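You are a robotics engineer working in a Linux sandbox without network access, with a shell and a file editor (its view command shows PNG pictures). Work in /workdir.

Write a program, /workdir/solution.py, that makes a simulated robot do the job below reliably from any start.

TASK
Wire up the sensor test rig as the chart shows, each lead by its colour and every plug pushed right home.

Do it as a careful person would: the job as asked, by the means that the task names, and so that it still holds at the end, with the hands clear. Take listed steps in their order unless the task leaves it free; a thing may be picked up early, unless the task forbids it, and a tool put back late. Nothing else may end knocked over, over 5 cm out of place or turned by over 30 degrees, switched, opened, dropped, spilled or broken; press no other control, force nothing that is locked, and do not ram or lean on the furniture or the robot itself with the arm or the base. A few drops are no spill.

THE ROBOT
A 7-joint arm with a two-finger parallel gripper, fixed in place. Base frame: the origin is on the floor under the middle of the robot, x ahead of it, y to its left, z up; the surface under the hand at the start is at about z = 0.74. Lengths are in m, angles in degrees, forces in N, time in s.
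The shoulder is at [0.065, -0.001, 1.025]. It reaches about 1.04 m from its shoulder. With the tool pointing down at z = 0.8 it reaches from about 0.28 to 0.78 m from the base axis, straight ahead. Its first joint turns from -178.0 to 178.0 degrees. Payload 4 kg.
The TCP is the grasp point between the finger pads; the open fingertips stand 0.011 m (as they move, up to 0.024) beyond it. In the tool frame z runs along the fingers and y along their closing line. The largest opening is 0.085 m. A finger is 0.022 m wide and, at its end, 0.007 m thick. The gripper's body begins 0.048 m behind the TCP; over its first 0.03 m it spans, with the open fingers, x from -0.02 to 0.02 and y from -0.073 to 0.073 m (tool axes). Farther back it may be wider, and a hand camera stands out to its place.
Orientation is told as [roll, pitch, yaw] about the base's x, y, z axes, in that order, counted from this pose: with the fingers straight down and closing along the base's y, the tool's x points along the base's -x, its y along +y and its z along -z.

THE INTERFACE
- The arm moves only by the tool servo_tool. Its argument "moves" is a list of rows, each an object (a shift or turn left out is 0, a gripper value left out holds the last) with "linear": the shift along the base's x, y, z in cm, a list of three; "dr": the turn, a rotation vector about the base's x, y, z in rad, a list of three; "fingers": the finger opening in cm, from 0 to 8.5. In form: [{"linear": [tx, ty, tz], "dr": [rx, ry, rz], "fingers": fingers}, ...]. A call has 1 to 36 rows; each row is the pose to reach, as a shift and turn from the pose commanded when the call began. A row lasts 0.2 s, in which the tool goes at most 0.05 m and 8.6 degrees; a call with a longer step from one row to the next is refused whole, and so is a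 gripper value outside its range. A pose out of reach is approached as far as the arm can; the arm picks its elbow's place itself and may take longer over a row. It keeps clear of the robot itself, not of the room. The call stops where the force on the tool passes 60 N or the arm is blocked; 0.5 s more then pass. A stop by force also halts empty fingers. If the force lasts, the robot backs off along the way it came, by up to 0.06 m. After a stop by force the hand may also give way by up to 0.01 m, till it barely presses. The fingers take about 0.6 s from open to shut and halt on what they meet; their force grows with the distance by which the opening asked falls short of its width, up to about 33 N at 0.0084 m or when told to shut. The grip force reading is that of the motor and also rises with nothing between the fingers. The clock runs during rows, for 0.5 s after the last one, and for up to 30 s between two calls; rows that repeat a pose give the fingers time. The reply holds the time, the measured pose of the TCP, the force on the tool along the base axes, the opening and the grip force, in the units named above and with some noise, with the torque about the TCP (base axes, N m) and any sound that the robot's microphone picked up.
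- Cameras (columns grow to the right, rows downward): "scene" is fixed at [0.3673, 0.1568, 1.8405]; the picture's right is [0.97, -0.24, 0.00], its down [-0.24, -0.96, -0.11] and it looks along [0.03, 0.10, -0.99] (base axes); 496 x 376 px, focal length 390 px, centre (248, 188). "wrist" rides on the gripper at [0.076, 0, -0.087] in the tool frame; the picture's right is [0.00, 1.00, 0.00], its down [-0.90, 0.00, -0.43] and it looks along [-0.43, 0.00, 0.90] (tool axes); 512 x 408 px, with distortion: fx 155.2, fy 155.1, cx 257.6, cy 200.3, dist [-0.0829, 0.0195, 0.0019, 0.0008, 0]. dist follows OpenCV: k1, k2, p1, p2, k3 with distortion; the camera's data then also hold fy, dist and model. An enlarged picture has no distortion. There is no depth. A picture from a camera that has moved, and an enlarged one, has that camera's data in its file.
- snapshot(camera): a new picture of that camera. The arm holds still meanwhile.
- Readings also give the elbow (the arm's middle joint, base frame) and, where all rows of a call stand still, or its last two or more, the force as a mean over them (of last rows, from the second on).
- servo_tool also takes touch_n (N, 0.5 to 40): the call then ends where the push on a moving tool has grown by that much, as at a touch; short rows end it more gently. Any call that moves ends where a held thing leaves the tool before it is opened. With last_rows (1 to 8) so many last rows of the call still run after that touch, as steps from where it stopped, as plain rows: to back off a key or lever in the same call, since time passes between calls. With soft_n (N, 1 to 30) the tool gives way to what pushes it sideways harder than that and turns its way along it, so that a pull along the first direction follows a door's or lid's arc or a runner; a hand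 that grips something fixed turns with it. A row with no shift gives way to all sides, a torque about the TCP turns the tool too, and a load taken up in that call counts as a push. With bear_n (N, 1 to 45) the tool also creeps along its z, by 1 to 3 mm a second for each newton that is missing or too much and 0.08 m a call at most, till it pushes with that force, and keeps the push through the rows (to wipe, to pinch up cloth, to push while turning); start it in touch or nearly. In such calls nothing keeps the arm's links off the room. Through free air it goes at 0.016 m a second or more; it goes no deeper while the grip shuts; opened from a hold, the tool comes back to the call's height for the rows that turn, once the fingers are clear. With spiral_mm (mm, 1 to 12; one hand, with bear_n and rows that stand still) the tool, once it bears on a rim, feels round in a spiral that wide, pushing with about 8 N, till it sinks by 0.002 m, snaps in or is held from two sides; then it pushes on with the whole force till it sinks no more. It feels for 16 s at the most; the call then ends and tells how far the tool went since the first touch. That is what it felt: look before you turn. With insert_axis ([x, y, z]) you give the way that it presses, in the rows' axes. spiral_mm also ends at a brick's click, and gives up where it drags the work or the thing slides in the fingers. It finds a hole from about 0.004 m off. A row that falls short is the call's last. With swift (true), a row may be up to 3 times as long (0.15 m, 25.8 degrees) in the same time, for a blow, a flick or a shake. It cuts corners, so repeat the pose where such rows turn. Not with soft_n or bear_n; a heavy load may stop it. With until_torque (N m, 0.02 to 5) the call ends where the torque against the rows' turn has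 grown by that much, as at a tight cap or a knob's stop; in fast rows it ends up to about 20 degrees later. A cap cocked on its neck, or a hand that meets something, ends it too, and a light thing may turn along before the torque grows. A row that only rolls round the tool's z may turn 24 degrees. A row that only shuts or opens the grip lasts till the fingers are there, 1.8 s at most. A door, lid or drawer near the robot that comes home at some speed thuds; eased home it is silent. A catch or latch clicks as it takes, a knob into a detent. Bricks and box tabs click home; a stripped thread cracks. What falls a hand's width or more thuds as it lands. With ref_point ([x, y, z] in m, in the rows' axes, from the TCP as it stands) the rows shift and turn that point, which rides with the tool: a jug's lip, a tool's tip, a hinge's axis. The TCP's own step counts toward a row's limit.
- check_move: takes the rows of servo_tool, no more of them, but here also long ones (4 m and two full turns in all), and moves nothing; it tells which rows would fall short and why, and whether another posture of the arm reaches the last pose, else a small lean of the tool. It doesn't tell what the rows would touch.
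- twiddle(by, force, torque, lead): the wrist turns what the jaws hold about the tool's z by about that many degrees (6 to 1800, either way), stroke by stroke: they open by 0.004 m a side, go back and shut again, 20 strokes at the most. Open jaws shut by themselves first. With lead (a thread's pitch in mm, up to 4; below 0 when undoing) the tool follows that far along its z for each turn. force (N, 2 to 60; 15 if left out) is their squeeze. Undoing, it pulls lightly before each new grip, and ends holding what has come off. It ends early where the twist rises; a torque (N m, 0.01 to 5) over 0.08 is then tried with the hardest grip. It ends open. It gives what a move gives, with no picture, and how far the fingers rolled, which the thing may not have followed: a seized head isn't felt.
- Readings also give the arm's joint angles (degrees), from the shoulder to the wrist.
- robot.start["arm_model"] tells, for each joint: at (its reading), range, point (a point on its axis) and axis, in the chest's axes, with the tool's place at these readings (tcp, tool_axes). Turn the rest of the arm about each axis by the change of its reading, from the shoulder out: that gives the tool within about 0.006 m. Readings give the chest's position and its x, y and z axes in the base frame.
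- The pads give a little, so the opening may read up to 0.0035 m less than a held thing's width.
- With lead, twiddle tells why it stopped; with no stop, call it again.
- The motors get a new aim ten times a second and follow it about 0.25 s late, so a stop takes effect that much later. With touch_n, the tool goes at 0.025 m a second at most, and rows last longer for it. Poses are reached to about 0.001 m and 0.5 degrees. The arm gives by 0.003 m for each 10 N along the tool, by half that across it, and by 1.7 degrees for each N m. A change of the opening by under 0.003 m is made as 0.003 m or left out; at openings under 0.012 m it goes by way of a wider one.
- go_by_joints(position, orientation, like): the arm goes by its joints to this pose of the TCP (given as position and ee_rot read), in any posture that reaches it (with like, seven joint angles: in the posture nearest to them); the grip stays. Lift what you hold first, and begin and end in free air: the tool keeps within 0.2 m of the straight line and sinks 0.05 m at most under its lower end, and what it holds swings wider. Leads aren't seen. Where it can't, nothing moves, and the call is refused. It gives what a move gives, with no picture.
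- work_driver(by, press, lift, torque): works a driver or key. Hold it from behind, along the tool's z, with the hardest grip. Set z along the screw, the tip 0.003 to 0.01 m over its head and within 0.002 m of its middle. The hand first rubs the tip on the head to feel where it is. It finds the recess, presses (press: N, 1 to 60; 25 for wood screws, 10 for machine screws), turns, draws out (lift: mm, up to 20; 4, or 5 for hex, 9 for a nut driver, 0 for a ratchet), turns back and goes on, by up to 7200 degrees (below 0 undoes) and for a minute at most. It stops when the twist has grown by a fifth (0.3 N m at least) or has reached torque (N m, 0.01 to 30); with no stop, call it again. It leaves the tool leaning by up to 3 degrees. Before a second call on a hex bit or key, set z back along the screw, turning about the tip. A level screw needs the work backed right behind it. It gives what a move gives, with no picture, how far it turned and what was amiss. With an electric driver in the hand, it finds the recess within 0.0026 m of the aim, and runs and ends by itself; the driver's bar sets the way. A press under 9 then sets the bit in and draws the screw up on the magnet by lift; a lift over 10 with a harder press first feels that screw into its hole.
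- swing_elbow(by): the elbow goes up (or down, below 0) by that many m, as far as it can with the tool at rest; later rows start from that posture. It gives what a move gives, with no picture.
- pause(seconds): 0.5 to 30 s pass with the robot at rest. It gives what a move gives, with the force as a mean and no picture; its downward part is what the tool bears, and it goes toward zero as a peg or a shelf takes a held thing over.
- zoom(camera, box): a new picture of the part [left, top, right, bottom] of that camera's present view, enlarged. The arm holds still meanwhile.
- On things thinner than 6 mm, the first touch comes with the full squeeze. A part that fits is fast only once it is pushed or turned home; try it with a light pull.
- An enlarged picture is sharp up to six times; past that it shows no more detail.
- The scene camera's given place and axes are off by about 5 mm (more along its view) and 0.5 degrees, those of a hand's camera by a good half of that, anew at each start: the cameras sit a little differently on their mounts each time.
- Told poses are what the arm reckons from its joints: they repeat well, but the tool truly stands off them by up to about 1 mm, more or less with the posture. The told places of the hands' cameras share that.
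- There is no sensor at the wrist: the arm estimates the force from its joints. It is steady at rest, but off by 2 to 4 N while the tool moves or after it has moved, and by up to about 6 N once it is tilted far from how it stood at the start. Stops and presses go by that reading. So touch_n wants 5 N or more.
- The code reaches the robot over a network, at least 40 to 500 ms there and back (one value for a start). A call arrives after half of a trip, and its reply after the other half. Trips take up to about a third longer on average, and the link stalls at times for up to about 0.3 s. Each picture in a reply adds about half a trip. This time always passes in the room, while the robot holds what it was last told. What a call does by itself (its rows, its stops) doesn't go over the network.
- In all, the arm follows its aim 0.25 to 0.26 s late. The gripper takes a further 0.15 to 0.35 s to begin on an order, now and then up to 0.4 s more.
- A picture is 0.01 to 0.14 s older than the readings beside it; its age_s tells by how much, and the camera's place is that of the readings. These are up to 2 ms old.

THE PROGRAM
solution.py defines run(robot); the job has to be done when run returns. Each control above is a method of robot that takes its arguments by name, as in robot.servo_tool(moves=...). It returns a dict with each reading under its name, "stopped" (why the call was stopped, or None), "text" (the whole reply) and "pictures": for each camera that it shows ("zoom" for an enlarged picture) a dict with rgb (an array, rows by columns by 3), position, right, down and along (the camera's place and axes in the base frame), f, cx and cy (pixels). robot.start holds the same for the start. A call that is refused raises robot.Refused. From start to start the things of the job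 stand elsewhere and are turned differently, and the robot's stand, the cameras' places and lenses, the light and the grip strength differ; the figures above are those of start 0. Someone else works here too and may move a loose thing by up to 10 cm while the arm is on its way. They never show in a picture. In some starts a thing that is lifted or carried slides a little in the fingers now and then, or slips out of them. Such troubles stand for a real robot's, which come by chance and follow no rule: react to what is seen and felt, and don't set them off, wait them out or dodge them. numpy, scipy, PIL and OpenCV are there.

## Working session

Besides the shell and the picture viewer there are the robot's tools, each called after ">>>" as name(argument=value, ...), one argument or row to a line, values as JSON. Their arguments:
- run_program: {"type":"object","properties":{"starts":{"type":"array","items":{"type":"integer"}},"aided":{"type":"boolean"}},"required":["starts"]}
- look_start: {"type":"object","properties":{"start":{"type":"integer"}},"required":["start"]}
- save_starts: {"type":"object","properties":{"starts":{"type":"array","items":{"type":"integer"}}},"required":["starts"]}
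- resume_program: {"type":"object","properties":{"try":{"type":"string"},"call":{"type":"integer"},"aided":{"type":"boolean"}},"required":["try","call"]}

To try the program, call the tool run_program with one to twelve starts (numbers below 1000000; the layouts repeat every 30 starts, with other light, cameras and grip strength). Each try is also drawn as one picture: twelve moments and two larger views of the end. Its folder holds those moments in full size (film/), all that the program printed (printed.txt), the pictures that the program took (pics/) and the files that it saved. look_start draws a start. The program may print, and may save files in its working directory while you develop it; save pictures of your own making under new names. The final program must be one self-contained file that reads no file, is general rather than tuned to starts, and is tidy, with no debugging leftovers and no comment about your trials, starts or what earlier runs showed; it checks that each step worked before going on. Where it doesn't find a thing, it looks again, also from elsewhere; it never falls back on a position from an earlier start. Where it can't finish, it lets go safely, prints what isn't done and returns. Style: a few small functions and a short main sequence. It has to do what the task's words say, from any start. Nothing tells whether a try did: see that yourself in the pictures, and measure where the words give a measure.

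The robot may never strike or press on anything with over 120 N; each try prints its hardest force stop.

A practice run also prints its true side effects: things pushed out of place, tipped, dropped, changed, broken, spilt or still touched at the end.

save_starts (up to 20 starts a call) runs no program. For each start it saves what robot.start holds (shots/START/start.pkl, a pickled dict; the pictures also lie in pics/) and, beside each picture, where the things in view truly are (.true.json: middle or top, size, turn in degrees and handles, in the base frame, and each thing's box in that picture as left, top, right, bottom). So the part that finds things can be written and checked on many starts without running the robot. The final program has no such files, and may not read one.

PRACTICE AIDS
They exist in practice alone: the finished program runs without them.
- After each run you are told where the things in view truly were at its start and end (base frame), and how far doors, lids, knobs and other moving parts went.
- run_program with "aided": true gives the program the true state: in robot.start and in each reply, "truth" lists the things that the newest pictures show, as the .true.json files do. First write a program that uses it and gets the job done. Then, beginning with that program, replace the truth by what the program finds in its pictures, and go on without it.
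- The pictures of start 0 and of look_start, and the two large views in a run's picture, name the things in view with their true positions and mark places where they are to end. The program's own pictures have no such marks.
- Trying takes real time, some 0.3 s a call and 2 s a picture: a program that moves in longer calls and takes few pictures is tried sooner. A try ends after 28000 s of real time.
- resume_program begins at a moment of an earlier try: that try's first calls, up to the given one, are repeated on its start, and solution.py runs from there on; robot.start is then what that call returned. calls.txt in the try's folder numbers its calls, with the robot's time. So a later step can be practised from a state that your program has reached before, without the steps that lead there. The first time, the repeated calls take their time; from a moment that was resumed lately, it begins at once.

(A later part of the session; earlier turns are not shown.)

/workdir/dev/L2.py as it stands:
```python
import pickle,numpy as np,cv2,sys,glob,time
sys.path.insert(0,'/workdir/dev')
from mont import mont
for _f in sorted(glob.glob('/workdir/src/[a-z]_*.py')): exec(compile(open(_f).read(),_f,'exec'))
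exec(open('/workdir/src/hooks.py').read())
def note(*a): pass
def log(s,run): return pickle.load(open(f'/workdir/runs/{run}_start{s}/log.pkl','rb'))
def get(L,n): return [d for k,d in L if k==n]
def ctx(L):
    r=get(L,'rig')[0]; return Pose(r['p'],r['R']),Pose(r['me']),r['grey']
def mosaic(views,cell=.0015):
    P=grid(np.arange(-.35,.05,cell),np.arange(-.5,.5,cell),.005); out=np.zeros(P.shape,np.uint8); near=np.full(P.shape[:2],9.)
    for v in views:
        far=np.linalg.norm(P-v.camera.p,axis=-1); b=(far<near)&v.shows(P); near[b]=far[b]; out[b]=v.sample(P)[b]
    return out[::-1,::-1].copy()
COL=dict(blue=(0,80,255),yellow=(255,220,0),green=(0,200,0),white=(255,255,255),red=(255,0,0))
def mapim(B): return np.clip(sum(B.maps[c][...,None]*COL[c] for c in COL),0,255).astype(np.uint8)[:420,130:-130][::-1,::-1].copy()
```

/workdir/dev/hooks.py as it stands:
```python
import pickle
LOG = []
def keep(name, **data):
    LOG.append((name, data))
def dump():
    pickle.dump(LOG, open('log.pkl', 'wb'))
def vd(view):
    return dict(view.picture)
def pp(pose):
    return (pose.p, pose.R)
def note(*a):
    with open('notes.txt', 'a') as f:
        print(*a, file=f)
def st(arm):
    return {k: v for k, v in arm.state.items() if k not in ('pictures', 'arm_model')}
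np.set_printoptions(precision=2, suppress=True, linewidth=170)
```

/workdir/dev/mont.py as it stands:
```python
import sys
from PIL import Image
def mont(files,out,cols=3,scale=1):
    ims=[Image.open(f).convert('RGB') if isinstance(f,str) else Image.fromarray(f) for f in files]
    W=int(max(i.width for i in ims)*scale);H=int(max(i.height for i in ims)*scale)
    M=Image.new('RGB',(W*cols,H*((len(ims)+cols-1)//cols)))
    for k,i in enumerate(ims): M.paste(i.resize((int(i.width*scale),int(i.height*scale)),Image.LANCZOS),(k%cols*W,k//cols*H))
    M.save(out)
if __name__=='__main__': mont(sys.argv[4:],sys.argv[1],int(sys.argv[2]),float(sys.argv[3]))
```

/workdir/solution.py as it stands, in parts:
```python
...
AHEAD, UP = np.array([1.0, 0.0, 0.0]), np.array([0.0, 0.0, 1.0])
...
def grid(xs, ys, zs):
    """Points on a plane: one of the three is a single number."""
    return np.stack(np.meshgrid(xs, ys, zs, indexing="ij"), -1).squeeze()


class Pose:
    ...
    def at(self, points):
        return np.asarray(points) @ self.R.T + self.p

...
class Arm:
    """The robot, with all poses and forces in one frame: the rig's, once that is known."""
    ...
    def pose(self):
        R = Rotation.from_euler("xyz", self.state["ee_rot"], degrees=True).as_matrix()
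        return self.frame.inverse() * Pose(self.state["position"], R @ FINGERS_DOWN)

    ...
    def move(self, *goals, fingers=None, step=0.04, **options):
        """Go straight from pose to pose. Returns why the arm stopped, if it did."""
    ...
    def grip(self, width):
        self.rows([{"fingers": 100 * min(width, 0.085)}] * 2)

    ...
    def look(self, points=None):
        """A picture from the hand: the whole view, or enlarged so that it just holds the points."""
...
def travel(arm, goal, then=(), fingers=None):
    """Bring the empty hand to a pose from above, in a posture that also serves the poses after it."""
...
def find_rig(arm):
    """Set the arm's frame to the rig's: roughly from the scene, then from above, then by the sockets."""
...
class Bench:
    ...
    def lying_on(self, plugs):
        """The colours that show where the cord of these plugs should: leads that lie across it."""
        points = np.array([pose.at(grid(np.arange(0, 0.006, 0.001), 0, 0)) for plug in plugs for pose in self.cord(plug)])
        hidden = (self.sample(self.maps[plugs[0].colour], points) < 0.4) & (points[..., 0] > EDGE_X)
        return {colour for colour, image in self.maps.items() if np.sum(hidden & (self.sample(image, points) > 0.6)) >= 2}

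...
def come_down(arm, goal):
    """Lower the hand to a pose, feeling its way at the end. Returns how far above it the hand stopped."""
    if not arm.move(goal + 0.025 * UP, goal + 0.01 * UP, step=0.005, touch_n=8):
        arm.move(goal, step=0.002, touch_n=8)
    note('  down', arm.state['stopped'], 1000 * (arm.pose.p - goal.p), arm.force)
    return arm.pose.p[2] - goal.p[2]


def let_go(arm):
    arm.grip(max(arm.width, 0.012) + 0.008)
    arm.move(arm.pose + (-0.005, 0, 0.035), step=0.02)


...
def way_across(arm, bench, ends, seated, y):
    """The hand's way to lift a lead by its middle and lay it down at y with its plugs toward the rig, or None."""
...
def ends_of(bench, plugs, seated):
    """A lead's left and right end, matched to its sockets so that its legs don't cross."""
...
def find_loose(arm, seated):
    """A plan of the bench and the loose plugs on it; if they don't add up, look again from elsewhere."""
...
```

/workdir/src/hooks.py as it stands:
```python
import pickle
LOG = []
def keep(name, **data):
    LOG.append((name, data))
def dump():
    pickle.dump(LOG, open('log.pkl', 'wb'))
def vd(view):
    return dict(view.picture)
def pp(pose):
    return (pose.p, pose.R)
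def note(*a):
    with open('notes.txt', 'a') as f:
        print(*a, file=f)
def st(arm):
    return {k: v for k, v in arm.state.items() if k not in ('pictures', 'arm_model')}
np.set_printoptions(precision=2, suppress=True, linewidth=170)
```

View /workdir/runs/014_start0/film.png

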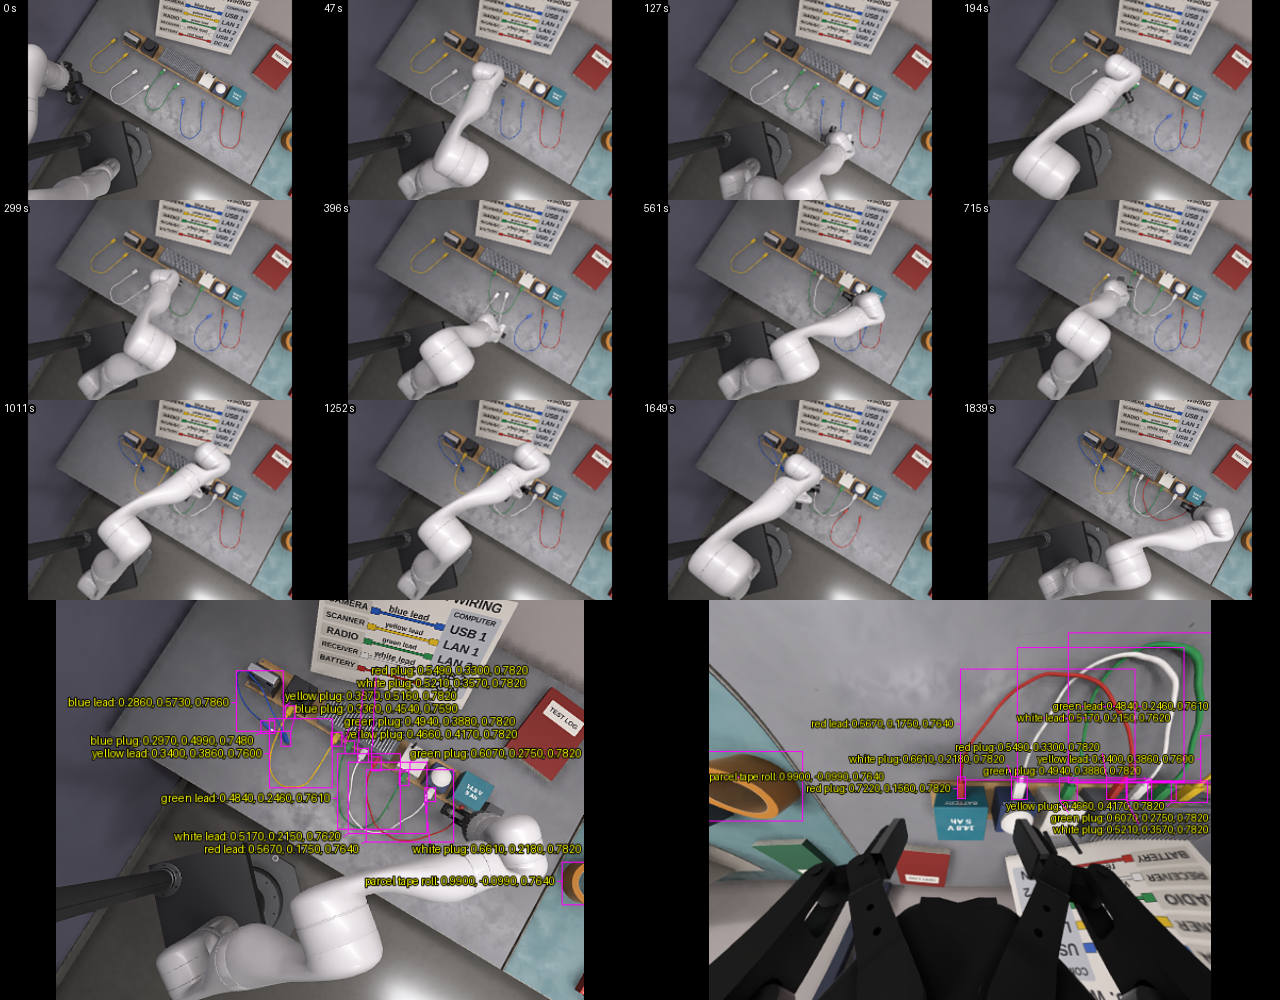

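```bash
cd /workdir && for d in runs/014_*; do echo == $d; grep -E "haul|cord |TROUBLE|tug|STOP" $d/notes.txt | grep -v "can't be reached" | cut -c1-170; done; cat dev/sv2.py; grep -h "held thing left" runs/01[23]*/notes.txt | cut -c1-200
```

```text
== runs/014_start0
 haul [-261.3  -234.41] 109 -> [-265. -320.] t 98.0
  cord 0.0035
  hauled None 0.0015 [-0.07 -2.19  0.7 ] [-265.62 -319.71   27.14]
 haul [-286.67  223.82] 44 -> [-265. -100.] t 342.9
  cord 0.0035
  hauled None 0.0035 [ 1.06 -1.06  1.8 ] [-265.39  -99.51   27.84]
 haul [-211.41  393.98] 61 -> [-265.   80.] t 589.6
  cord 0.0033
  hauled None 0.0004 [-0.64  0.49  0.  ] [-265.14   80.09   27.34]
 haul [-278.01 -317.79] 88 -> [-265.  180.] t 862.8
  cord 0.0035
  STOP stopped in row 27: the held thing left the tool; the commanded pose is now the measured one [-0.07  0.18  0.24] 909.9
  hauled stopped in row 27: the held thing left the tool; the commanded pose is now the measured one 0.0 [-0.21 -1.34  0.3 ] [-74.59 180.75 239.94]
 TROUBLE the cord slipped out of the fingers
 TROUBLE the blue plug is no longer where it was
 TROUBLE the blue plug is no longer where it was
 TROUBLE the blue plug is no longer where it was
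 haul [-200.03 -428.9 ] 104 -> [-265. -280.] t 1528.4
  cord 0.0033
  hauled None 0.0015 [-2.26  0.85  0.7 ] [-264.57 -280.32   27.54]
== runs/014_start2
 haul [-263.41  -28.4 ] 97 -> [-265.  460.] t 331.0
  cord 0.0031
  hauled None 0.0031 [ 1.27 -0.56  1.8 ] [-265.95  459.36   26.49]
 haul [-280.9   458.01] 89 -> [-265.  -20.] t 588.0
  cord 0.0036
  hauled None 0.0036 [ 1.27 -0.56  4.2 ] [-264.36  -20.84   28.49]
== runs/014_start3
 haul [-262.55 -290.09] 98 -> [-265. -320.] t 78.1
  cord 0.0035
  hauled None 0.0031 [ 0.8 -0.   0.7] [-264.82 -319.67   27.24]
 haul [-244.61  -95.68] 73 -> [-265.  420.] t 175.8
  cord 0.0031
  hauled None 0.0027 [0.3 0.4 1.1] [-265.25  420.44   27.64]
 haul [-223.65   66.75] 79 -> [-265.  -40.] t 361.7
  cord 0.0035
  hauled None 0.0031 [0.6 0.5 0. ] [-265.06  -39.27   27.64]
 haul [-278.53  401.85] 94 -> [-265. -140.] t 1039.5
  cord 0.0031
  hauled None 0.0031 [-1.   0.1  0.2] [-266.06 -140.26   27.94]
  STOP stopped in row 3: it sank and bears again, or is held from two sides; the commanded pose is now the measured one [-0.02 -0.16  0.06] 1210.6
 tug yellow [-41.31  44.55] 4
 haul [-90.57  66.13] -22 -> [-160.57   57.22] t 1548.1
  cord 0.0027
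  hauled None 0.0027 [ 0.8 -0.2  0.5] [-160.27   57.23   26.24]
== runs/014_start4
 haul [-274.87 -238.95] -56 -> [-265.  400.] t 99.9
  cord 0.0024
  hauled None 0.0024 [0.92 0.64 1.2 ] [-266.46  399.37   26.96]
 haul [-286.23  -21.23] 84 -> [-265.    0.] t 199.9
  cord 0.0032
  hauled None 0.0032 [0.71 0.14 1.5 ] [-265.14   -0.     26.86]
 TROUBLE something is in the way of the fingers at the white plug
  STOP stopped in row 2: the held thing left the tool; the commanded pose is now the measured one [-0.01 -0.24  0.09] 891.8
== runs/014_start5
 haul [-240.25   67.45] -49 -> [-265.  420.] t 700.7
  cord 0.0036
  STOP stopped in row 32: the held thing left the tool; the commanded pose is now the measured one [-0.25  0.42  0.1 ] 752.6
  hauled stopped in row 32: the held thing left the tool; the commanded pose is now the measured one 0.0 [-0.5 -0.1  2.6] [-250.34  420.69   96.76]
 TROUBLE the cord slipped out of the fingers
== runs/014_start6
 haul [-251.98 -131.42] 84 -> [-265.  360.] t 104.5
  cord 0.0029
  hauled None 0.0029 [-0.    1.13  1.8 ] [-264.57  359.62   27.42]
 haul [-269.35  -44.63] 77 -> [-265.  320.] t 239.3
  cord 0.0036
  hauled None 0.0024 [ 1.7  -0.85  6.1 ] [-264.68  320.16   28.42]
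 haul [-220.13  114.87] -36 -> [-265. -320.] t 581.1
  cord 0.0036
  hauled None 0.0036 [ 0.35 -0.78  0.6 ] [-265.04 -319.91   27.92]
 haul [-247.18  148.45] 72 -> [-265. -200.] t 695.4
  cord 0.0036
  hauled None 0.0029 [-0.07  0.35  1.8 ] [-265.08 -199.63   27.62]
 haul [-278.21  357.  ] 86 -> [-265.   20.] t 1189.9
  cord 0.0036
  hauled None 0.0036 [ 0.99 -1.13  2.5 ] [-264.66   19.5    27.52]
  STOP stopped in row 3: it sank and bears again, or is held from two sides; the commanded pose is now the measured one [-0.02 -0.    0.07] 1440.5
 haul [-279.25 -280.49] 72 -> [-265.  160.] t 1478.7
  cord 0.0036
  hauled None 0.0036 [-1.27  0.14  2.2 ] [-263.81  160.08   27.62]
exec(open('/workdir/dev/L2.py').read())
if __name__=='__main__':
    ims=[]
    for arg in sys.argv[2:]:
        s,_,ks=arg.partition(':')
        L=log(s,sys.argv[1]); rig,me,grey=ctx(L); S=get(L,'survey')
        for k in (eval('list(np.r_['+ks+'])') if ks else range(len(S))):
            im=mosaic([View(p,rig,me,grey) for p in S[k]['pics']],.0018); cv2.putText(im,f'{s}:{k%len(S)}',(4,200),0,.6,(255,255,255),2); ims.append(im)
    mont(ims,'/tmp/a.png',3 if len(ims)>4 else 2,1)
  hauled stopped in row 34: the held thing left the tool; the commanded pose is now the measured one 0.0 [ 1.5 -0.4 -0.6] [-183.47  419.6   183.13]
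```

```bash
cd /workdir && python dev/sv2.py 014 0:10 && ls runs/014_start0 && grep -n "seat " runs/014_*/notes.txt | awk '{print $1,$3,$4,$5,$6,$7,$8,$9}' | sed 's/runs\/014_//' | head -150 | column -c 200
```

```text
calls.txt
film
film.png
log.pkl
notes.txt
pics
printed.txt
solution.pybash: column: command not found
```

View /tmp/a.png

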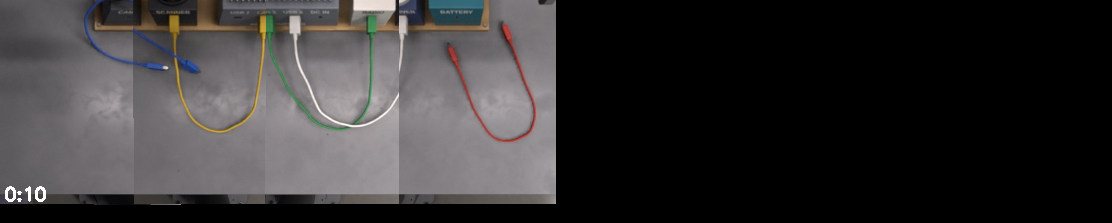

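```bash
cd /workdir && grep -h "seat " runs/014_*/notes.txt | sed 's/[][]/ /g; s/USB /USB/; s/LAN /LAN/; s/DC IN/DCIN/' | awk '{a[$2]=a[$2] " " $3 "/" $4} END {for (k in a) print k, a[k]}'; grep -B12 -A12 "in the way" runs/014_start4/notes.txt | cut -c1-200 | head -80
```

```text
SCANNER  0.74/0.62 0.75/0.07 0.7/0.46 0.71/0.49 0.76/1.18 0.74/0.8 0.78/-0.03 0.78/-0.43 0.75/0.2 0.75/0.16 0.75/0.34 0.75/0.05
BATTERY  0.86/0.57 0.86/0.34 0.86/0.79 0.86/0.5 0.86/0.03 0.86/-0.58 0.85/0.1 0.85/0.32 0.86/0.2 0.86/0.49 0.86/0.16 0.86/0.21
USB1  0.0/-1. 0.73/1.19 0.73/0.91 0.76/1.23 0.74/0.96 0.75/1.12 0.72/0.52 0.73/1.02 0.75/0.57 0.74/0.43 0.7/-0.3
LAN1  0.75/0.68 0.77/0.58 0.73/1.11 0.74/1.02 0.75/0.73 0.76/0.98 0.77/0.31 0.77/0.55 0.73/0.61 0.74/0.36 0.77/0.36 0.76/0.39
DCIN  0.81/0.63 0.82/0.25 0.82/0.7 0.81/0.52 0.83/0.25 0.83/0.05 0.84/0.16 0.83/-0.08 0.84/-4.92 0.82/-0.17 0.84/-0.26 0.83/-0.14 0.83/0.39
USB2  0.83/1.08 0.88/0.82 0.87/0.88 0.87/0.62 0.81/1.21 0.84/0.65 0.84/0.38 0.85/0.5 0.88/-0.03 0.91/0.46 0.88/0.2 0.87/0.33
LAN2  0.78/1.09 0.79/0.63 0.78/1.31 0.77/0.82 0.78/0.79 0.79/1.06 0.8/0.5 0.8/0.24 0.79/0.58 0.78/0.69 0.79/0.94 0.78/0.6
CAMERA  0.0/-1. 0.72/0.7 0.7/0.48 0.73/1.72 0.74/1.81 0.78/0.51 0.79/0.38 0.72/0.78 0.76/0.43 0.75/0.27 0.75/0.3
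RECEIVER  0.9/0.5 0.88/0.45 0.85/1.12 0.86/0.8 0.85/0.59 0.83/0.66 0.81/-5.44 0.45/0.11 0.87/0.48 0.86/0.9 0.46/0.2 0.88/0.22 0.88/0.58 0.87/0.48 0.87/0.26
RADIO  0.75/0.45 0.78/0.71 0.75/0.91 0.75/0.8 0.73/-0.24 0.77/-0.3 0.8/0.47 0.82/0.63 0.78/0.71 0.78/0.56 0.76/0.42 0.79/0.95
 move white [-150.88   66.  ] -30 -> [ -45. -120.] cost -2.3 pitch 15 t 604.5
  hover 0.9 [ 44.4  34.3   2.8 113.5  16.   19.6 138.3]
  down None [-0.47 -0.15  0.13] [ 0.85 -0.28  0.7 ]
  grip 0.016 [ 0.92 -0.35  0.8 ]
  carried None 0.016 [ 0.99 -0.71  0.  ] [ 0.07 -0.04 -0.47] [ -6.5  60.8 -49.6  79.9  51.1  47.1 172.1]
  down None [ 0.01  0.17 -0.9 ] [ 0.85 -0.28  1.2 ]
loose [] b0.99(-91,444,-15) b0.92(-91,355,10) y0.96(-33,272,-5) y0.94(-37,169,-5) w0.95(-46,-124,-10) w0.88(-95,165,15)
above {} 0 0 ('white', 'yellow', 'blue')
LEAD white False None
 move white [-95.48 164.62] 15 -> [-45. -40.] cost -1.5 pitch 0 t 683.9
  hover 0.93 [  52.8   44.8    8.5   86.3   -8.1   49.5 -161.6]
  down None [-0.16  0.19  4.36] [-3.39  0.43  8.3 ]
 TROUBLE something is in the way of the fingers at the white plug
loose [] b0.99(-91,444,-15) b0.94(-92,355,10) y0.97(-33,272,-5) y0.96(-38,170,-5) w0.95(-46,-124,-10) w0.95(-94,163,35)
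above {} 0 0 ('white', 'yellow', 'blue')
LEAD white False None
 move white [-93.53 163.03] 35 -> USB 2 cost -9.9 pitch 15 t 765.0
  hover 0.96 [  35.4   40.1   -9.6  100.9   -5.9   27.4 -137.3]
  down None [ 0.21  0.96 -0.07] [-0.28 -0.71  0.9 ]
  grip 0.016 [-0.07 -0.64  1.  ]
  carried None 0.016 [ 0.07  0.64 -0.4 ] [ 0.39 -0.38  0.99] [  27.9   47.5    2.4   83.2  -11.4   35.5 -152.5]
  inhand 0.67 [-0.   -0.    0.34] -0.0 hole [0.   0.24 0.24]
  push stopped in row 25: the force on the tool changed by as much as was asked; the commanded pose now lies on the row's line, as far along as the tool got snap 1.2 [-1.77  0.07  2.4 ]
  seat USB 2 0.84 [ 0.38 -0.15  0.  ]
loose [] b0.99(-91,444,-15) b0.93(-91,355,10) y0.96(-33,272,-5) y0.95(-37,171,-5) w0.90(-48,-124,-0)
```

```bash
cd /workdir && cat dev/L2.py && cat > dev/exp_creep.py <<'EOF'

def run(robot):
    arm, seated = Arm(robot), set()
    try:
        find_rig(arm)
        for colour, wait in (("green", 14), ("yellow", 14)):
            bench, loose = find_loose(arm, seated)
            ends = ends_of(bench, loose[colour], seated)
            way = way_across(arm, bench, ends, seated, float(np.mean([e.place[1] for e in ends])))
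            if not way:
                note('no way'); continue
            def shot(tag):
                v = arm.look(arm.pose.at(grid([-0.011, 0.02], [-0.012, 0.012], 0.024)))
                keep('creep', pic=vd(v), tag=f"{colour} {tag} t{arm.state['time_s']:.0f} w{arm.width*1000:.1f}")
                note(colour, tag, arm.state['time_s'], arm.width, arm.state['grip_force'])
            travel(arm, way[0] + 0.04 * UP, then=way, fingers=0.016)
            come_down(arm, way[0])
            arm.grip(0)
            shot('grip')
            for k in range(1, 5):
                arm.move(way[k], step=0.02)
                shot(f'up{k}')
            for k in range(6):
                arm.state = robot.pause(seconds=wait)
                shot('hold')
            for k in range(5, 10):
                arm.move(way[k], step=0.02)
                if k > 5: shot(f'down{k}')
            let_go(arm)
    finally:
        dump()
EOF
cat src/[a-z]_*.py src/hooks.py dev/exp_creep.py > solution.py
```

```text
import pickle,numpy as np,cv2,sys,glob,time
sys.path.insert(0,'/workdir/dev')
from mont import mont
for _f in sorted(glob.glob('/workdir/src/[a-z]_*.py')): exec(compile(open(_f).read(),_f,'exec'))
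exec(open('/workdir/src/hooks.py').read())
def note(*a): pass
def log(s,run): return pickle.load(open(f'/workdir/runs/{run}_start{s}/log.pkl','rb'))
def get(L,n): return [d for k,d in L if k==n]
def ctx(L):
    r=get(L,'rig')[0]; return Pose(r['p'],r['R']),Pose(r['me']),r['grey']
def mosaic(views,cell=.0015):
    P=grid(np.arange(-.35,.05,cell),np.arange(-.5,.5,cell),.005); out=np.zeros(P.shape,np.uint8); near=np.full(P.shape[:2],9.)
    for v in views:
        far=np.linalg.norm(P-v.camera.p,axis=-1); b=(far<near)&v.shows(P); near[b]=far[b]; out[b]=v.sample(P)[b]
    return out[::-1,::-1].copy()
COL=dict(blue=(0,80,255),yellow=(255,220,0),green=(0,200,0),white=(255,255,255),red=(255,0,0))
def mapim(B): return np.clip(sum(B.maps[c][...,None]*COL[c] for c in COL),0,255).astype(np.uint8)[:420,130:-130][::-1,::-1].copy()
```

>>> run_program(
  starts=[0],
  aided=true,
)

```text
start 0: the program ran to its end; ended at 405 s after 117 calls; force stops 0; side effects: none; picture: runs/015_start0/film.png
truly, at the start (base frame, m): blue lead middle [0.509, 0.111, 0.743]; blue plug middle [0.502, 0.235, 0.744], turned -21.0 degrees; blue plug middle [0.598, 0.197, 0.744], turned -21.0 degrees; yellow lead middle [0.141, 0.551, 0.743]; yellow plug middle [0.222, 0.648, 0.746], turned -64.0 degrees; yellow plug middle [0.267, 0.554, 0.746], turned -64.0 degrees; green lead middle [0.37, 0.298, 0.743]; green plug middle [0.434, 0.414, 0.746], turned -60.0 degrees; green plug middle [0.486, 0.324, 0.746], turned -60.0 degrees; white lead middle [0.207, 0.362, 0.743]; white plug middle [0.292, 0.452, 0.744], turned -68.0 degrees; white plug middle [0.331, 0.356, 0.744], turned -68.0 degrees; red lead middle [0.694, 0.014, 0.743]; red plug middle [0.691, 0.138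, 0.745], turned -23.0 degrees; red plug middle [0.786, 0.098, 0.745], turned -23.0 degrees
truly, at the end (base frame, m): blue lead middle [0.509, 0.111, 0.743]; blue plug middle [0.502, 0.235, 0.744], turned -21.0 degrees; blue plug middle [0.598, 0.197, 0.744], turned -21.0 degrees; yellow lead middle [0.126, 0.471, 0.743]; yellow plug middle [0.168, 0.587, 0.746], turned -55.0 degrees; yellow plug middle [0.234, 0.523, 0.746], turned -29.0 degrees; green lead middle [0.349, 0.258, 0.743]; green plug middle [0.391, 0.363, 0.746], turned -73.0 degrees; green plug middle [0.455, 0.317, 0.746], turned -37.0 degrees; white lead middle [0.207, 0.362, 0.743]; white plug middle [0.292, 0.452, 0.744], turned -68.0 degrees; white plug middle [0.331, 0.356, 0.744], turned -68.0 degrees; red lead middle [0.694, 0.014, 0.743]; red plug middle [0.691, 0.138, 0.745], turned -23.0 degrees; red plug middle [0.786, 0.098, 0.745], turned -23.0 degrees
```

```bash
cd /workdir && cat > dev/cr.py <<'EOF'
exec(open('/workdir/dev/L2.py').read())
L=log(sys.argv[2],sys.argv[1]); ims=[]
for d in get(L,'creep'):
    im=cv2.resize(np.asarray(d['pic']['rgb']),(256,204)); im=(255*(im/255.)**.6).astype(np.uint8); cv2.putText(im,d['tag'],(2,14),0,.42,(255,255,0),1); ims.append(im)
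mont(ims,'/tmp/a.png',5,1)
EOF
python dev/cr.py 015 0; grep -E "^(green|yellow)" runs/015_start0/notes.txt
```

```text
green grip 127.8 0.0033 32.9
green up1 129.7 0.0033 32.4
green up2 131.6 0.0033 32.7
green up3 133.7 0.0033 32.5
green up4 135.4 0.0033 32.7
green hold 150.3 0.0029 33.1
green hold 165.2 0.0029 32.7
green hold 180.1 0.0029 32.6
green hold 195.0 0.0029 33.2
green hold 209.9 0.0029 32.7
green hold 224.9 0.0029 32.5
green down6 228.1 0.0029 33.1
green down7 230.4 0.0029 32.8
green down8 232.3 0.0029 32.7
green down9 234.3 0.0029 32.5
yellow grip 294.8 0.0035 32.9
yellow up1 296.7 0.0035 33.1
yellow up2 298.6 0.0033 32.4
yellow up3 300.9 0.0033 32.4
yellow up4 302.6 0.0033 32.8
yellow hold 317.5 0.0029 32.6
yellow hold 332.4 0.0029 33.0
yellow hold 347.4 0.0029 33.1
yellow hold 362.3 0.0029 33.4
yellow hold 377.4 0.0029 32.6
yellow hold 392.3 0.0029 32.6
yellow down6 395.7 0.0029 32.7
yellow down7 398.0 0.0029 32.5
yellow down8 399.9 0.0029 32.7
yellow down9 401.9 0.0029 33.0
```

View /tmp/a.png

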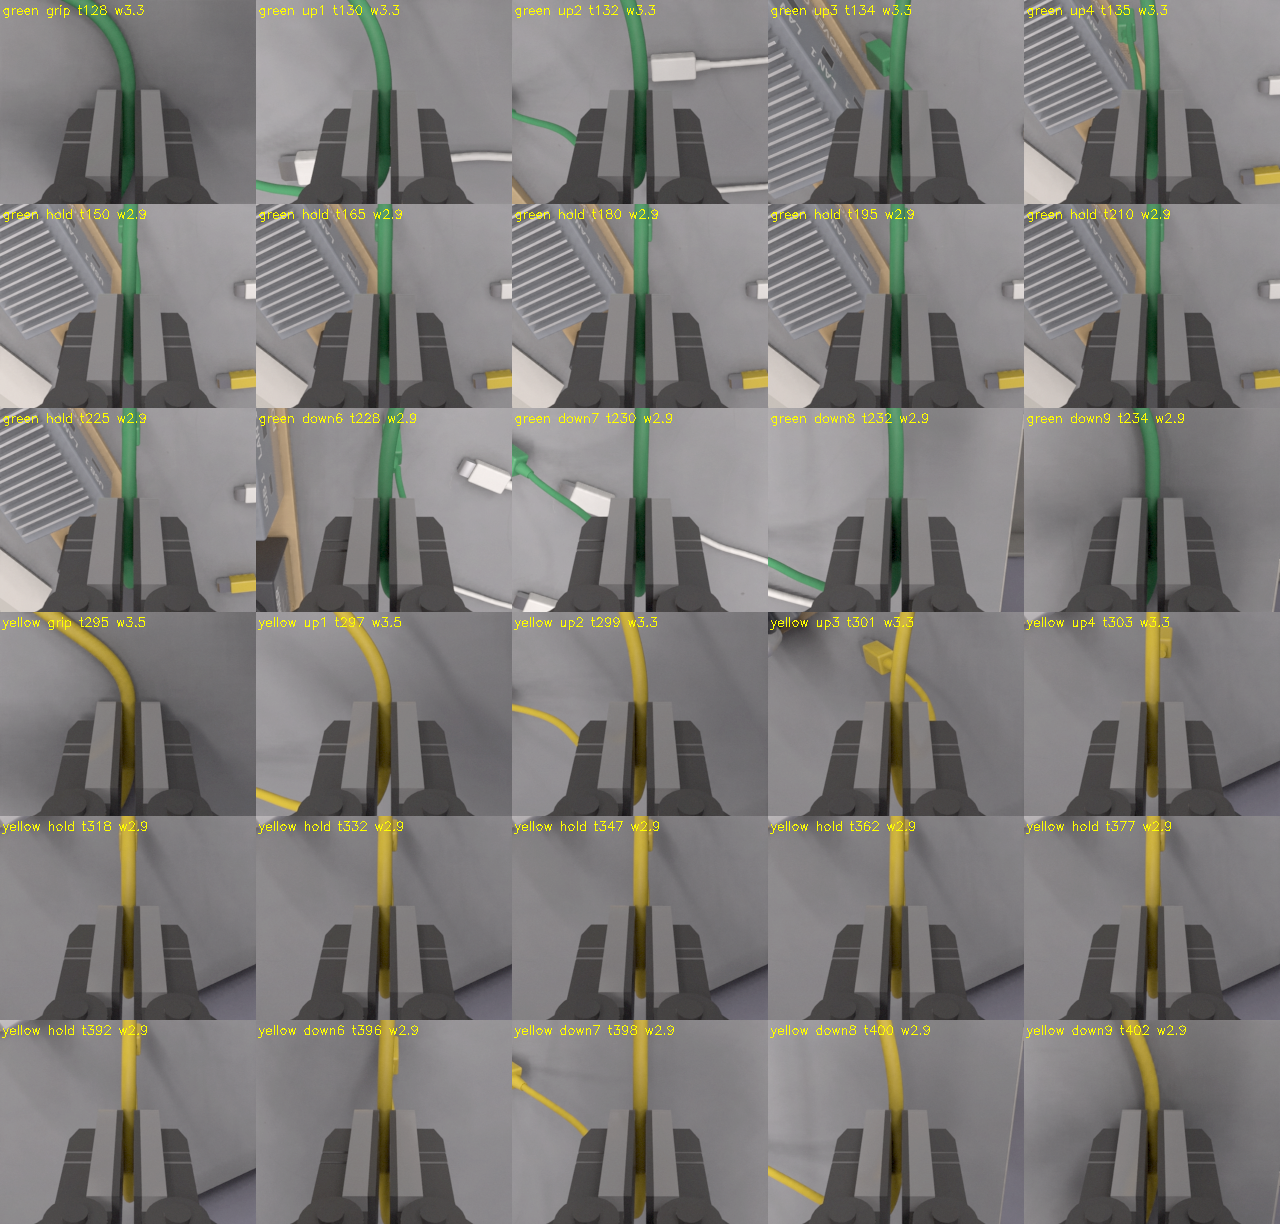

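```bash
cd /workdir && for d in runs/014_* runs/013_* runs/015*; do echo == $d $(grep "^rig" $d/notes.txt); grep -B1 -A2 -E "^  cord " $d/notes.txt | grep -E "^  (down|cord|hauled)" | sed 's/stopped in row[^[]*; the commanded pose[^[0-9]*/STOP /' | paste - - - | cut -c1-170; done
```

```text
== runs/014_start0 rig [501.74 395.8 739.66] 44.98852471018957 10
  down None [0.12 0.62 1.14] [-0.92  1.91  3.3 ]	  cord 0.0035	  hauled None 0.0015 [-0.07 -2.19  0.7 ] [-265.62 -319.71   27.14]
  down None [0.15 0.24 0.94] [-0.71 -0.28  1.6 ]	  cord 0.0035	  hauled None 0.0035 [ 1.06 -1.06  1.8 ] [-265.39  -99.51   27.84]
  down None [ 0.09 -0.06  0.94] [-0.5   0.49  1.2 ]	  cord 0.0033	  hauled None 0.0004 [-0.64  0.49  0.  ] [-265.14   80.09   27.34]
  down None [ 0.23 -0.08  0.94] [-0.85 -0.28  3.8 ]	  cord 0.0035	  hauled STOP 0.0 [-0.21 -1.34  0.3 ] [-74.59 180.75 239.94]
  down None [-0.8   0.45  1.04] [1.27 0.   2.7 ]	  cord 0.0033	  hauled None 0.0015 [-2.26  0.85  0.7 ] [-264.57 -280.32   27.54]
== runs/014_start2 rig [572.34 325.17 739.01] 44.90320381584457 10
  down None [ 1.12 -0.29  1.19] [0.49 1.49 5.3 ]	  cord 0.0031	  hauled None 0.0031 [ 1.27 -0.56  1.8 ] [-265.95  459.36   26.49]
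  down None [-0.11  0.12  1.09] [-1.06  0.78  3.2 ]	  cord 0.0036	  hauled None 0.0036 [ 1.27 -0.56  4.2 ] [-264.36  -20.84   28.49]
== runs/014_start3 rig [ 535.29 -174.91 740.26] 0.11346927508498574 10
  down None [0.49 0.22 0.64] [ 0.8 -0.3 -0.2]	  cord 0.0035	  hauled None 0.0031 [ 0.8 -0.   0.7] [-264.82 -319.67   27.24]
  down None [ 0.33 -0.03  0.64] [ 0.2  0.1 -1. ]	  cord 0.0031	  hauled None 0.0027 [0.3 0.4 1.1] [-265.25  420.44   27.64]
  down None [ 0.4  -0.7   0.34] [ 0.8  0.8 -0.1]	  cord 0.0035	  hauled None 0.0031 [0.6 0.5 0. ] [-265.06  -39.27   27.64]
  down None [-0.66  0.31  0.34] [1.2 0.1 0.6]	  cord 0.0031	  hauled None 0.0031 [-1.   0.1  0.2] [-266.06 -140.26   27.94]
  down None [-0.29 -0.34  0.44] [ 0.4 -0.1  0.6]	  cord 0.0027	  hauled None 0.0027 [ 0.8 -0.2  0.5] [-160.27   57.23   26.24]
== runs/014_start4 rig [607.84 360.23 739.74] 45.01413604516988 10
  down None [0.4  0.58 1.16] [ 0.42 -0.28  1.9 ]	  cord 0.0024	  hauled None 0.0024 [0.92 0.64 1.2 ] [-266.46  399.37   26.96]
  down None [-0.06 -0.33  1.06] [ 1.06 -0.07  2.9 ]	  cord 0.0032	  hauled None 0.0032 [0.71 0.14 1.5 ] [-265.14   -0.     26.86]
== runs/014_start5 rig [ 534.18 -174.21 739.94] 0.08713015535891117 10
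  down None [ 0.67 -0.47  0.76] [-0.4  0.   1.3]	  cord 0.0036	  hauled STOP 0.0 [-0.5 -0.1  2.6] [-250.34  420.69   96.76]
== runs/014_start6 rig [502.3 396.16 739.88] 44.94372607901467 10
  down None [-0.16 -0.46  0.62] [ 1.2  -0.35  3.2 ]	  cord 0.0029	  hauled None 0.0029 [-0.    1.13  1.8 ] [-264.57  359.62   27.42]
  down None [ 0.37 -0.36  0.82] [-0.14  0.28  1.6 ]	  cord 0.0036	  hauled None 0.0024 [ 1.7  -0.85  6.1 ] [-264.68  320.16   28.42]
  down None [ 0.77 -0.29  0.72] [-0.64  0.07  1.9 ]	  cord 0.0036	  hauled None 0.0036 [ 0.35 -0.78  0.6 ] [-265.04 -319.91   27.92]
  down None [-0.   -0.31  0.62] [0.42 1.56 1.6 ]	  cord 0.0036	  hauled None 0.0029 [-0.07  0.35  1.8 ] [-265.08 -199.63   27.62]
  down None [ 0.56 -0.15  0.52] [-0.85  0.42  3.4 ]	  cord 0.0036	  hauled None 0.0036 [ 0.99 -1.13  2.5 ] [-264.66   19.5    27.52]
  down None [ 0.38 -0.19  0.62] [-0.21  2.19  4.6 ]	  cord 0.0036	  hauled None 0.0036 [-1.27  0.14  2.2 ] [-263.81  160.08   27.62]
== runs/013_start1 rig [537.29 361.64 739.84] 44.97862148239841 10
  down None [ 0.24 -0.87  0.26] [-1.7   0.99  2.3 ]	  cord 0.0033	  hauled None 0.0024 [0.56 2.12 0.9 ] [-265.66  320.25   27.06]
  down None [ 0.03 -0.21 -0.24] [-1.06  0.07  1.  ]	  cord 0.0033	  hauled None 0.0033 [-0.92  0.21  1.4 ] [-265.02 -239.77   27.86]
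== runs/013_start13 rig [573. 253.63 739.25] 44.9809400179411 10
  down None [0.23 0.02 0.45] [0.92 1.06 1.8 ]	  cord 0.0026	  hauled None 0.0026 [ 1.63 -0.49 -0.4 ] [-265.12  459.58   27.65]
  down None [ 0.14 -0.15  0.55] [1.2  0.21 0.4 ]	  cord 0.0033	  hauled None 0.0033 [ 1.13 -0.85  0.9 ] [-265.72  120.03   27.75]
  down None [ 0.13 -0.56  0.05] [ 1.27 -1.13  0.4 ]	  cord 0.0033	  hauled None 0.0003 [-0.   1.7 -0.1] [-265.04    0.45   27.85]
  down None [ 0.49  0.45 -0.05] [0.49 0.21 0.7 ]	  cord 0.0033	  hauled None 0.0033 [ 2.83 -2.4   2.9 ] [-265.06 -159.71   28.05]
  down None [-0.43 -0.45  0.15] [ 1.7  -0.42  2.3 ]	  cord 0.0033	  hauled None 0.0033 [ 2.62 -0.49  0.5 ] [-264.71 -159.49   27.15]
  down None [ 0.18 -0.75  0.75] [0.64 0.35 0.4 ]	  cord 0.0033	  hauled None 0.0033 [ 0.42  0.99 -0.3 ] [-265.48 -159.42   27.35]
  down None [-0.69 -0.07  0.25] [1.48 0.92 0.4 ]	  cord 0.0033	  hauled None 0.0026 [ 1.84  0.   -0.9 ] [-264.96  179.92   27.95]
== runs/013_start2 rig [572.32 325.08 739.47] 44.97979472636056 10
  down None [-0.39  0.1   0.33] [ 0.99 -0.14  0.7 ]	  cord 0.0031	  hauled None 0.0031 [-0.    2.12  1.9 ] [-263.99  479.43   27.83]
  down None [-0.06  0.23 -0.17] [-0.    0.85  1.4 ]	  cord 0.0036	  hauled None 0.0012 [0.85 0.42 1.1 ] [-265.23 -200.18   28.13]
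  down None [ 0.04 -0.18 -0.17] [-0.28  0.42  2.  ]	  cord 0.0036	  hauled None 0.0031 [0.92 1.2  0.8 ] [-265.13  119.65   27.73]
  down None [0.1  0.51 0.43] [-0.64 -1.2   1.3 ]	  cord 0.0031	  hauled None 0.0029 [0.49 1.06 3.1 ] [-265.94 -199.61   27.83]
  down None [-0.1   0.06  0.83] [1.34 0.78 1.1 ]	  cord 0.0031	  hauled None 0.0029 [ 0.35 -0.07  2.5 ] [-265.09 -199.89   27.33]
  down None [-0.14 -0.35  0.03] [2.83 0.99 0.7 ]	  cord 0.0036	  hauled None 0.0036 [1.2  1.63 2.5 ] [-265.3  -200.25   27.63]
== runs/013_start3 rig [ 535.06 -175.15 740.27] 0.11651499225991352 10
  down None [-0.1  -0.1   0.03] [ 0.3 -0.2  0.5]	  cord 0.0031	  hauled None 0.0031 [0.4 0.5 0.9] [-265.27  439.29   27.73]
  down None [-0.72 -0.12 -0.17] [ 0.2 -0.5 -0.1]	  cord 0.0031	  hauled None 0.0031 [ 0.5 -0.   1.3] [-265.71  420.1    28.13]
  down None [ 0.19 -0.01  0.23] [0.5 0.6 0.3]	  cord 0.0031	  hauled None 0.0 [ 2.6  -0.91  5.  ] [-264.71  420.79   29.03]
  down None [-0.74  0.12 -0.57] [0.1 0.8 0.8]	  cord 0.0027	  hauled None 0.0027 [-0.7  0.3  1.4] [-264.87   -0.11   28.13]
  down None [0.72 0.19 0.23] [-0.3  0.   0.6]	  cord 0.0031	  hauled None 0.0031 [ 0.2  0.6 -0.4] [-208.41  323.48   27.73]
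  down None [-0.83 -0.16  0.53] [ 0.6 -0.6  1. ]	  cord 0.0027	  hauled None 0.0008 [-0.3  1.1  1.4] [-265.33 -279.41   27.83]
  down None [ 0.16  0.32 -0.37] [0.5 0.6 0.7]	  cord 0.0066	  down None [-0.12  0.21  0.03] [0.3 0.6 0.9]
  cord 0.0066	  down None [-0.69 -0.1   0.83] [1.2 0.3 0.9]	  cord 0.0066
  down None [-0.52  0.01  0.33] [0.7 0.3 1. ]	  cord 0.0062	  down None [-0.11  0.31 -0.07] [1.3 0.3 1.1]
  cord 0.0066	  down None [-0.21  0.01 -0.27] [ 0.9 -0.1  1.8]	  cord 0.0066
  down None [0.29 0.41 0.03] [ 2.  -0.2  0.4]	  cord 0.0066	  down None [-0.29  0.2  -0.57] [ 1.5 -0.5  0.6]
  cord 0.0066		
== runs/013_start5 rig [ 534.22 -174.12 739.87] 0.08811748668227576 10
  down None [0.01 0.23 1.03] [ 0.2 -0.9  3.1]	  cord 0.0027	  hauled STOP 0.0 [ 1.5 -0.4 -0.6] [-183.47  419.6   183.13]
  down None [ 0.07  0.3  -0.27] [-1.3  1.2  1.9]	  cord 0.0032	  hauled None 0.0008 [-1.2  0.   1.7] [-235.53  318.98   28.03]
== runs/015_start0 rig [501.78 395.89 739.79] 44.94807990330084 10
```

```bash
cd /workdir && cat > dev/exp_var.py <<'EOF'

def run(robot):
    arm, seated = Arm(robot), set()
    try:
        find_rig(arm)
        bench, loose = find_loose(arm, seated)
        home = {c: float(np.mean([p.pose.p[1] for p in ps])) for c, ps in loose.items()}
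        for rnd in range(9):
            variant = "ABC"[rnd % 3]
            if rnd:
                bench, loose = find_loose(arm, seated)
            for colour in loose:
                if len(loose[colour]) < 2 or bench.lying_on(loose[colour]): continue
                ends = ends_of(bench, loose[colour], seated)
                way = way_across(arm, bench, ends, seated, np.clip(home[colour], -0.3, 0.44))
                if not way:
                    continue
                way = way[:5] + [way[4].toward(way[5], 0.5) + (0, -0.2 * np.sign(home[colour]), 0)] + way[5:]
                if variant == "C":
                    def rolled(pose, ref, part):
                        toward = ref * (1, 1, 0)
                        axis = pose.R[:, 0] * np.sign(np.cross(toward, -UP) @ pose.R[:, 0])
                        return Pose(pose.p, Rotation.from_rotvec(axis * np.radians(30) * part).as_matrix() @ pose.R)
                    a, b = way[3].p - way[0].p, way[-4].p - way[-1].p
                    first = [rolled(p, a, k) for p, k in zip(way[:5], (0, .3, .6, 1, 1))]
                    last = [rolled(p, b, k) for p, k in zip(way[6:], (1, 1, .6, .3, 0))]
                    way = first + [first[-1].toward(last[0], 0.5) + (0, -0.2 * np.sign(home[colour]), 0)] + last
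                try:
                    travel(arm, way[0] + 0.04 * UP, then=[way[0], way[-1]], fingers=0.016)
                    come_down(arm, way[0])
                    arm.grip(0)
                    ws = [arm.width]
                    for pose in way[1:]:
                        if variant == "A": arm.move(pose, step=0.015, touch_n=9)
                        else: arm.move(pose, step=0.02)
                        ws.append(arm.width)
                    note('VAR', variant, colour, ' '.join(f'{1000*w:.1f}' for w in ws), round(1000*np.linalg.norm(arm.pose.p-way[-1].p)))
                except Trouble as t:
                    note('VAR', variant, colour, t)
                let_go(arm)
    finally:
        dump()
EOF
cat src/[a-z]_*.py src/hooks.py dev/exp_var.py > solution.py
```

```text
(no output)
```

>>> run_program(
  starts=[0,5],
  aided=true,
)

```text
start 0: the program ran to its end; ended at 1709 s after 594 calls; force stops 0; side effects: none; picture: runs/016_start0/film.png
truly, at the start (base frame, m): blue lead middle [0.509, 0.111, 0.743]; blue plug middle [0.502, 0.235, 0.744], turned -21.0 degrees; blue plug middle [0.598, 0.197, 0.744], turned -21.0 degrees; yellow lead middle [0.141, 0.551, 0.743]; yellow plug middle [0.222, 0.648, 0.746], turned -64.0 degrees; yellow plug middle [0.267, 0.554, 0.746], turned -64.0 degrees; green lead middle [0.37, 0.298, 0.743]; green plug middle [0.434, 0.414, 0.746], turned -60.0 degrees; green plug middle [0.486, 0.324, 0.746], turned -60.0 degrees; white lead middle [0.207, 0.362, 0.743]; white plug middle [0.292, 0.452, 0.744], turned -68.0 degrees; white plug middle [0.331, 0.356, 0.744], turned -68.0 degrees; red lead middle [0.694, 0.014, 0.743]; red plug middle [0.691, 0.138, 0.745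], turned -23.0 degrees; red plug middle [0.786, 0.098, 0.745], turned -23.0 degrees
truly, at the end (base frame, m): blue lead middle [0.462, 0.138, 0.743]; blue plug middle [0.505, 0.252, 0.744], turned -56.0 degrees; blue plug middle [0.574, 0.183, 0.744], turned -31.0 degrees; yellow lead middle [0.11, 0.458, 0.745]; yellow plug middle [0.166, 0.558, 0.746], turned -67.0 degrees; yellow plug middle [0.214, 0.509, 0.748], turned -26.0 degrees; green lead middle [0.337, 0.26, 0.743]; green plug middle [0.366, 0.361, 0.746], turned -65.0 degrees; green plug middle [0.447, 0.334, 0.746], turned -40.0 degrees; white lead middle [0.243, 0.327, 0.746]; white plug middle [0.293, 0.436, 0.744], turned -55.0 degrees; white plug middle [0.334, 0.386, 0.745], turned -22.0 degrees; red lead middle [0.566, 0.262, 0.761]; red plug middle [0.571, 0.15, 0.749], turned 7.0 degrees; red plug middle [0.616, 0.157, 0.748], turned 9.0 degrees; parcel tape roll middle [0.99, -0.099, 0.764], turned 135.0 degrees

start 5: the program ran to its end; ended at 956 s after 278 calls; force stops 0; side effects: tr red lead is still touched; picture: runs/016_start5/film.png
truly, at the start (base frame, m): blue lead middle [0.252, -0.232, 0.743]; blue plug middle [0.361, -0.171, 0.744], turned -86.0 degrees; blue plug middle [0.368, -0.275, 0.744], turned -85.0 degrees; yellow lead middle [0.297, 0.078, 0.744]; yellow plug middle [0.402, 0.149, 0.746], turned -79.0 degrees; yellow plug middle [0.42, 0.047, 0.746], turned -82.0 degrees; green lead middle [0.341, -0.286, 0.743]; green plug middle [0.445, -0.215, 0.746], turned -80.0 degrees; green plug middle [0.463, -0.318, 0.746], turned -80.0 degrees; white lead middle [0.358, 0.007, 0.743]; white plug middle [0.481, -0.009, 0.744], turned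 -122.0 degrees; white plug middle [0.426, -0.097, 0.744], turned -122.0 degrees; red lead middle [0.377, -0.56, 0.743]; red plug middle [0.481, -0.491, 0.745], turned -81.0 degrees; red plug middle [0.497, -0.594, 0.745], turned -81.0 degrees
truly, at the end (base frame, m): blue lead middle [0.252, -0.232, 0.743]; blue plug middle [0.361, -0.171, 0.744], turned -86.0 degrees; blue plug middle [0.368, -0.275, 0.744], turned -85.0 degrees; yellow lead middle [0.297, 0.078, 0.744]; yellow plug middle [0.402, 0.149, 0.746], turned -79.0 degrees; yellow plug middle [0.42, 0.047, 0.746], turned -82.0 degrees; green lead middle [0.341, -0.286, 0.743]; green plug middle [0.445, -0.215, 0.746], turned -80.0 degrees; green plug middle [0.463, -0.318, 0.746], turned -80.0 degrees; white lead middle [0.358, 0.007, 0.743]; white plug middle [0.481, -0.009, 0.744], turned -122.0 degrees; white plug middle [0.426, -0.097, 0.744], turned -122.0 degrees; red lead middle [0.311, -0.46, 0.757]; red plug middle [0.404, -0.383, 0.745], turned -83.0 degrees; red plug middle [0.411, -0.45, 0.745], turned -40.0 degrees
```

```bash
cd /workdir && for d in runs/016_*; do echo == $d; grep VAR $d/notes.txt | sort -s -k2,2; done
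```

```text
== runs/016_start0
VAR A blue 3.3 3.3 3.3 3.3 2.9 2.9 2.9 2.9 2.9 2.9 2.9 1
VAR A yellow 3.5 3.3 3.3 3.3 3.3 2.9 2.9 2.9 2.9 2.9 2.9 0
VAR A green 3.5 3.3 3.3 3.3 3.3 3.3 3.3 3.3 3.3 3.3 3.3 1
VAR A white 3.3 3.3 3.3 3.3 3.3 2.9 2.9 2.9 2.9 2.9 2.9 0
VAR A red 3.3 3.3 2.9 2.4 2.0 0.0 0.0 0.0 0.0 0.0 0.0 1
VAR A yellow 3.3 3.3 3.3 3.3 3.3 3.3 3.3 3.3 3.3 3.3 3.3 1
VAR A green 3.3 3.3 3.3 3.3 3.3 3.3 3.3 3.3 3.3 3.3 3.3 1
VAR A white 3.5 3.5 3.5 3.5 3.5 3.5 3.3 3.3 3.3 3.3 3.3 0
VAR B yellow 3.3 3.3 3.3 3.3 2.9 2.9 2.9 2.9 2.9 2.4 2.4 0
VAR B white 3.5 3.3 3.3 3.3 3.3 3.3 3.3 3.3 3.3 3.3 3.3 0
VAR B yellow 3.3 3.3 3.3 3.3 3.3 3.3 3.3 3.3 3.3 3.3 3.3 0
VAR B green 3.3 3.3 3.3 3.3 3.3 3.3 3.3 3.3 3.3 3.3 3.3 0
VAR B white 2.9 2.9 2.9 2.9 2.9 2.9 2.9 2.9 2.9 3.3 3.3 0
VAR C yellow 3.3 3.3 3.3 3.3 3.3 3.3 3.3 3.3 3.3 3.3 3.3 0
VAR C green 3.3 3.3 3.3 3.3 3.3 3.3 3.3 3.3 3.3 3.3 3.3 1
VAR C white 3.5 3.5 3.5 3.5 3.3 3.3 3.3 3.3 3.3 3.3 3.3 1
VAR C green 3.3 3.3 3.3 3.3 3.3 3.3 3.3 3.3 3.3 3.3 3.3 1
VAR C white 3.3 3.3 3.3 3.3 3.3 3.3 3.3 3.3 3.3 3.3 3.3 1
== runs/016_start5
VAR A red 3.6 3.2 3.2 3.2 3.2 2.7 2.7 2.3 2.1 2.1 1.7 0
VAR A red 2.3 2.3 2.3 2.3 2.3 2.3 2.3 2.3 2.3 2.3 2.3 1
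VAR A red 2.3 2.7 2.7 2.7 2.7 2.7 2.7 2.7 2.7 2.7 2.7 1
VAR B red 3.6 3.6 3.6 3.6 3.6 3.6 3.6 3.2 3.2 3.2 3.2 1
VAR B red 2.7 2.3 2.3 2.3 2.3 2.3 2.3 2.3 2.3 2.3 2.3 1
VAR B red 2.3 2.3 2.3 2.3 2.3 2.3 2.3 2.3 2.3 2.3 2.3 0
VAR C red 3.6 3.6 3.6 3.6 3.6 3.6 3.2 3.2 3.2 3.2 3.2 1
VAR C red 2.3 2.3 2.3 2.3 2.3 2.3 2.3 2.3 2.3 2.3 2.3 1
VAR C red 2.3 2.3 2.3 2.3 2.3 2.3 2.3 2.3 2.3 2.3 2.3 1
```

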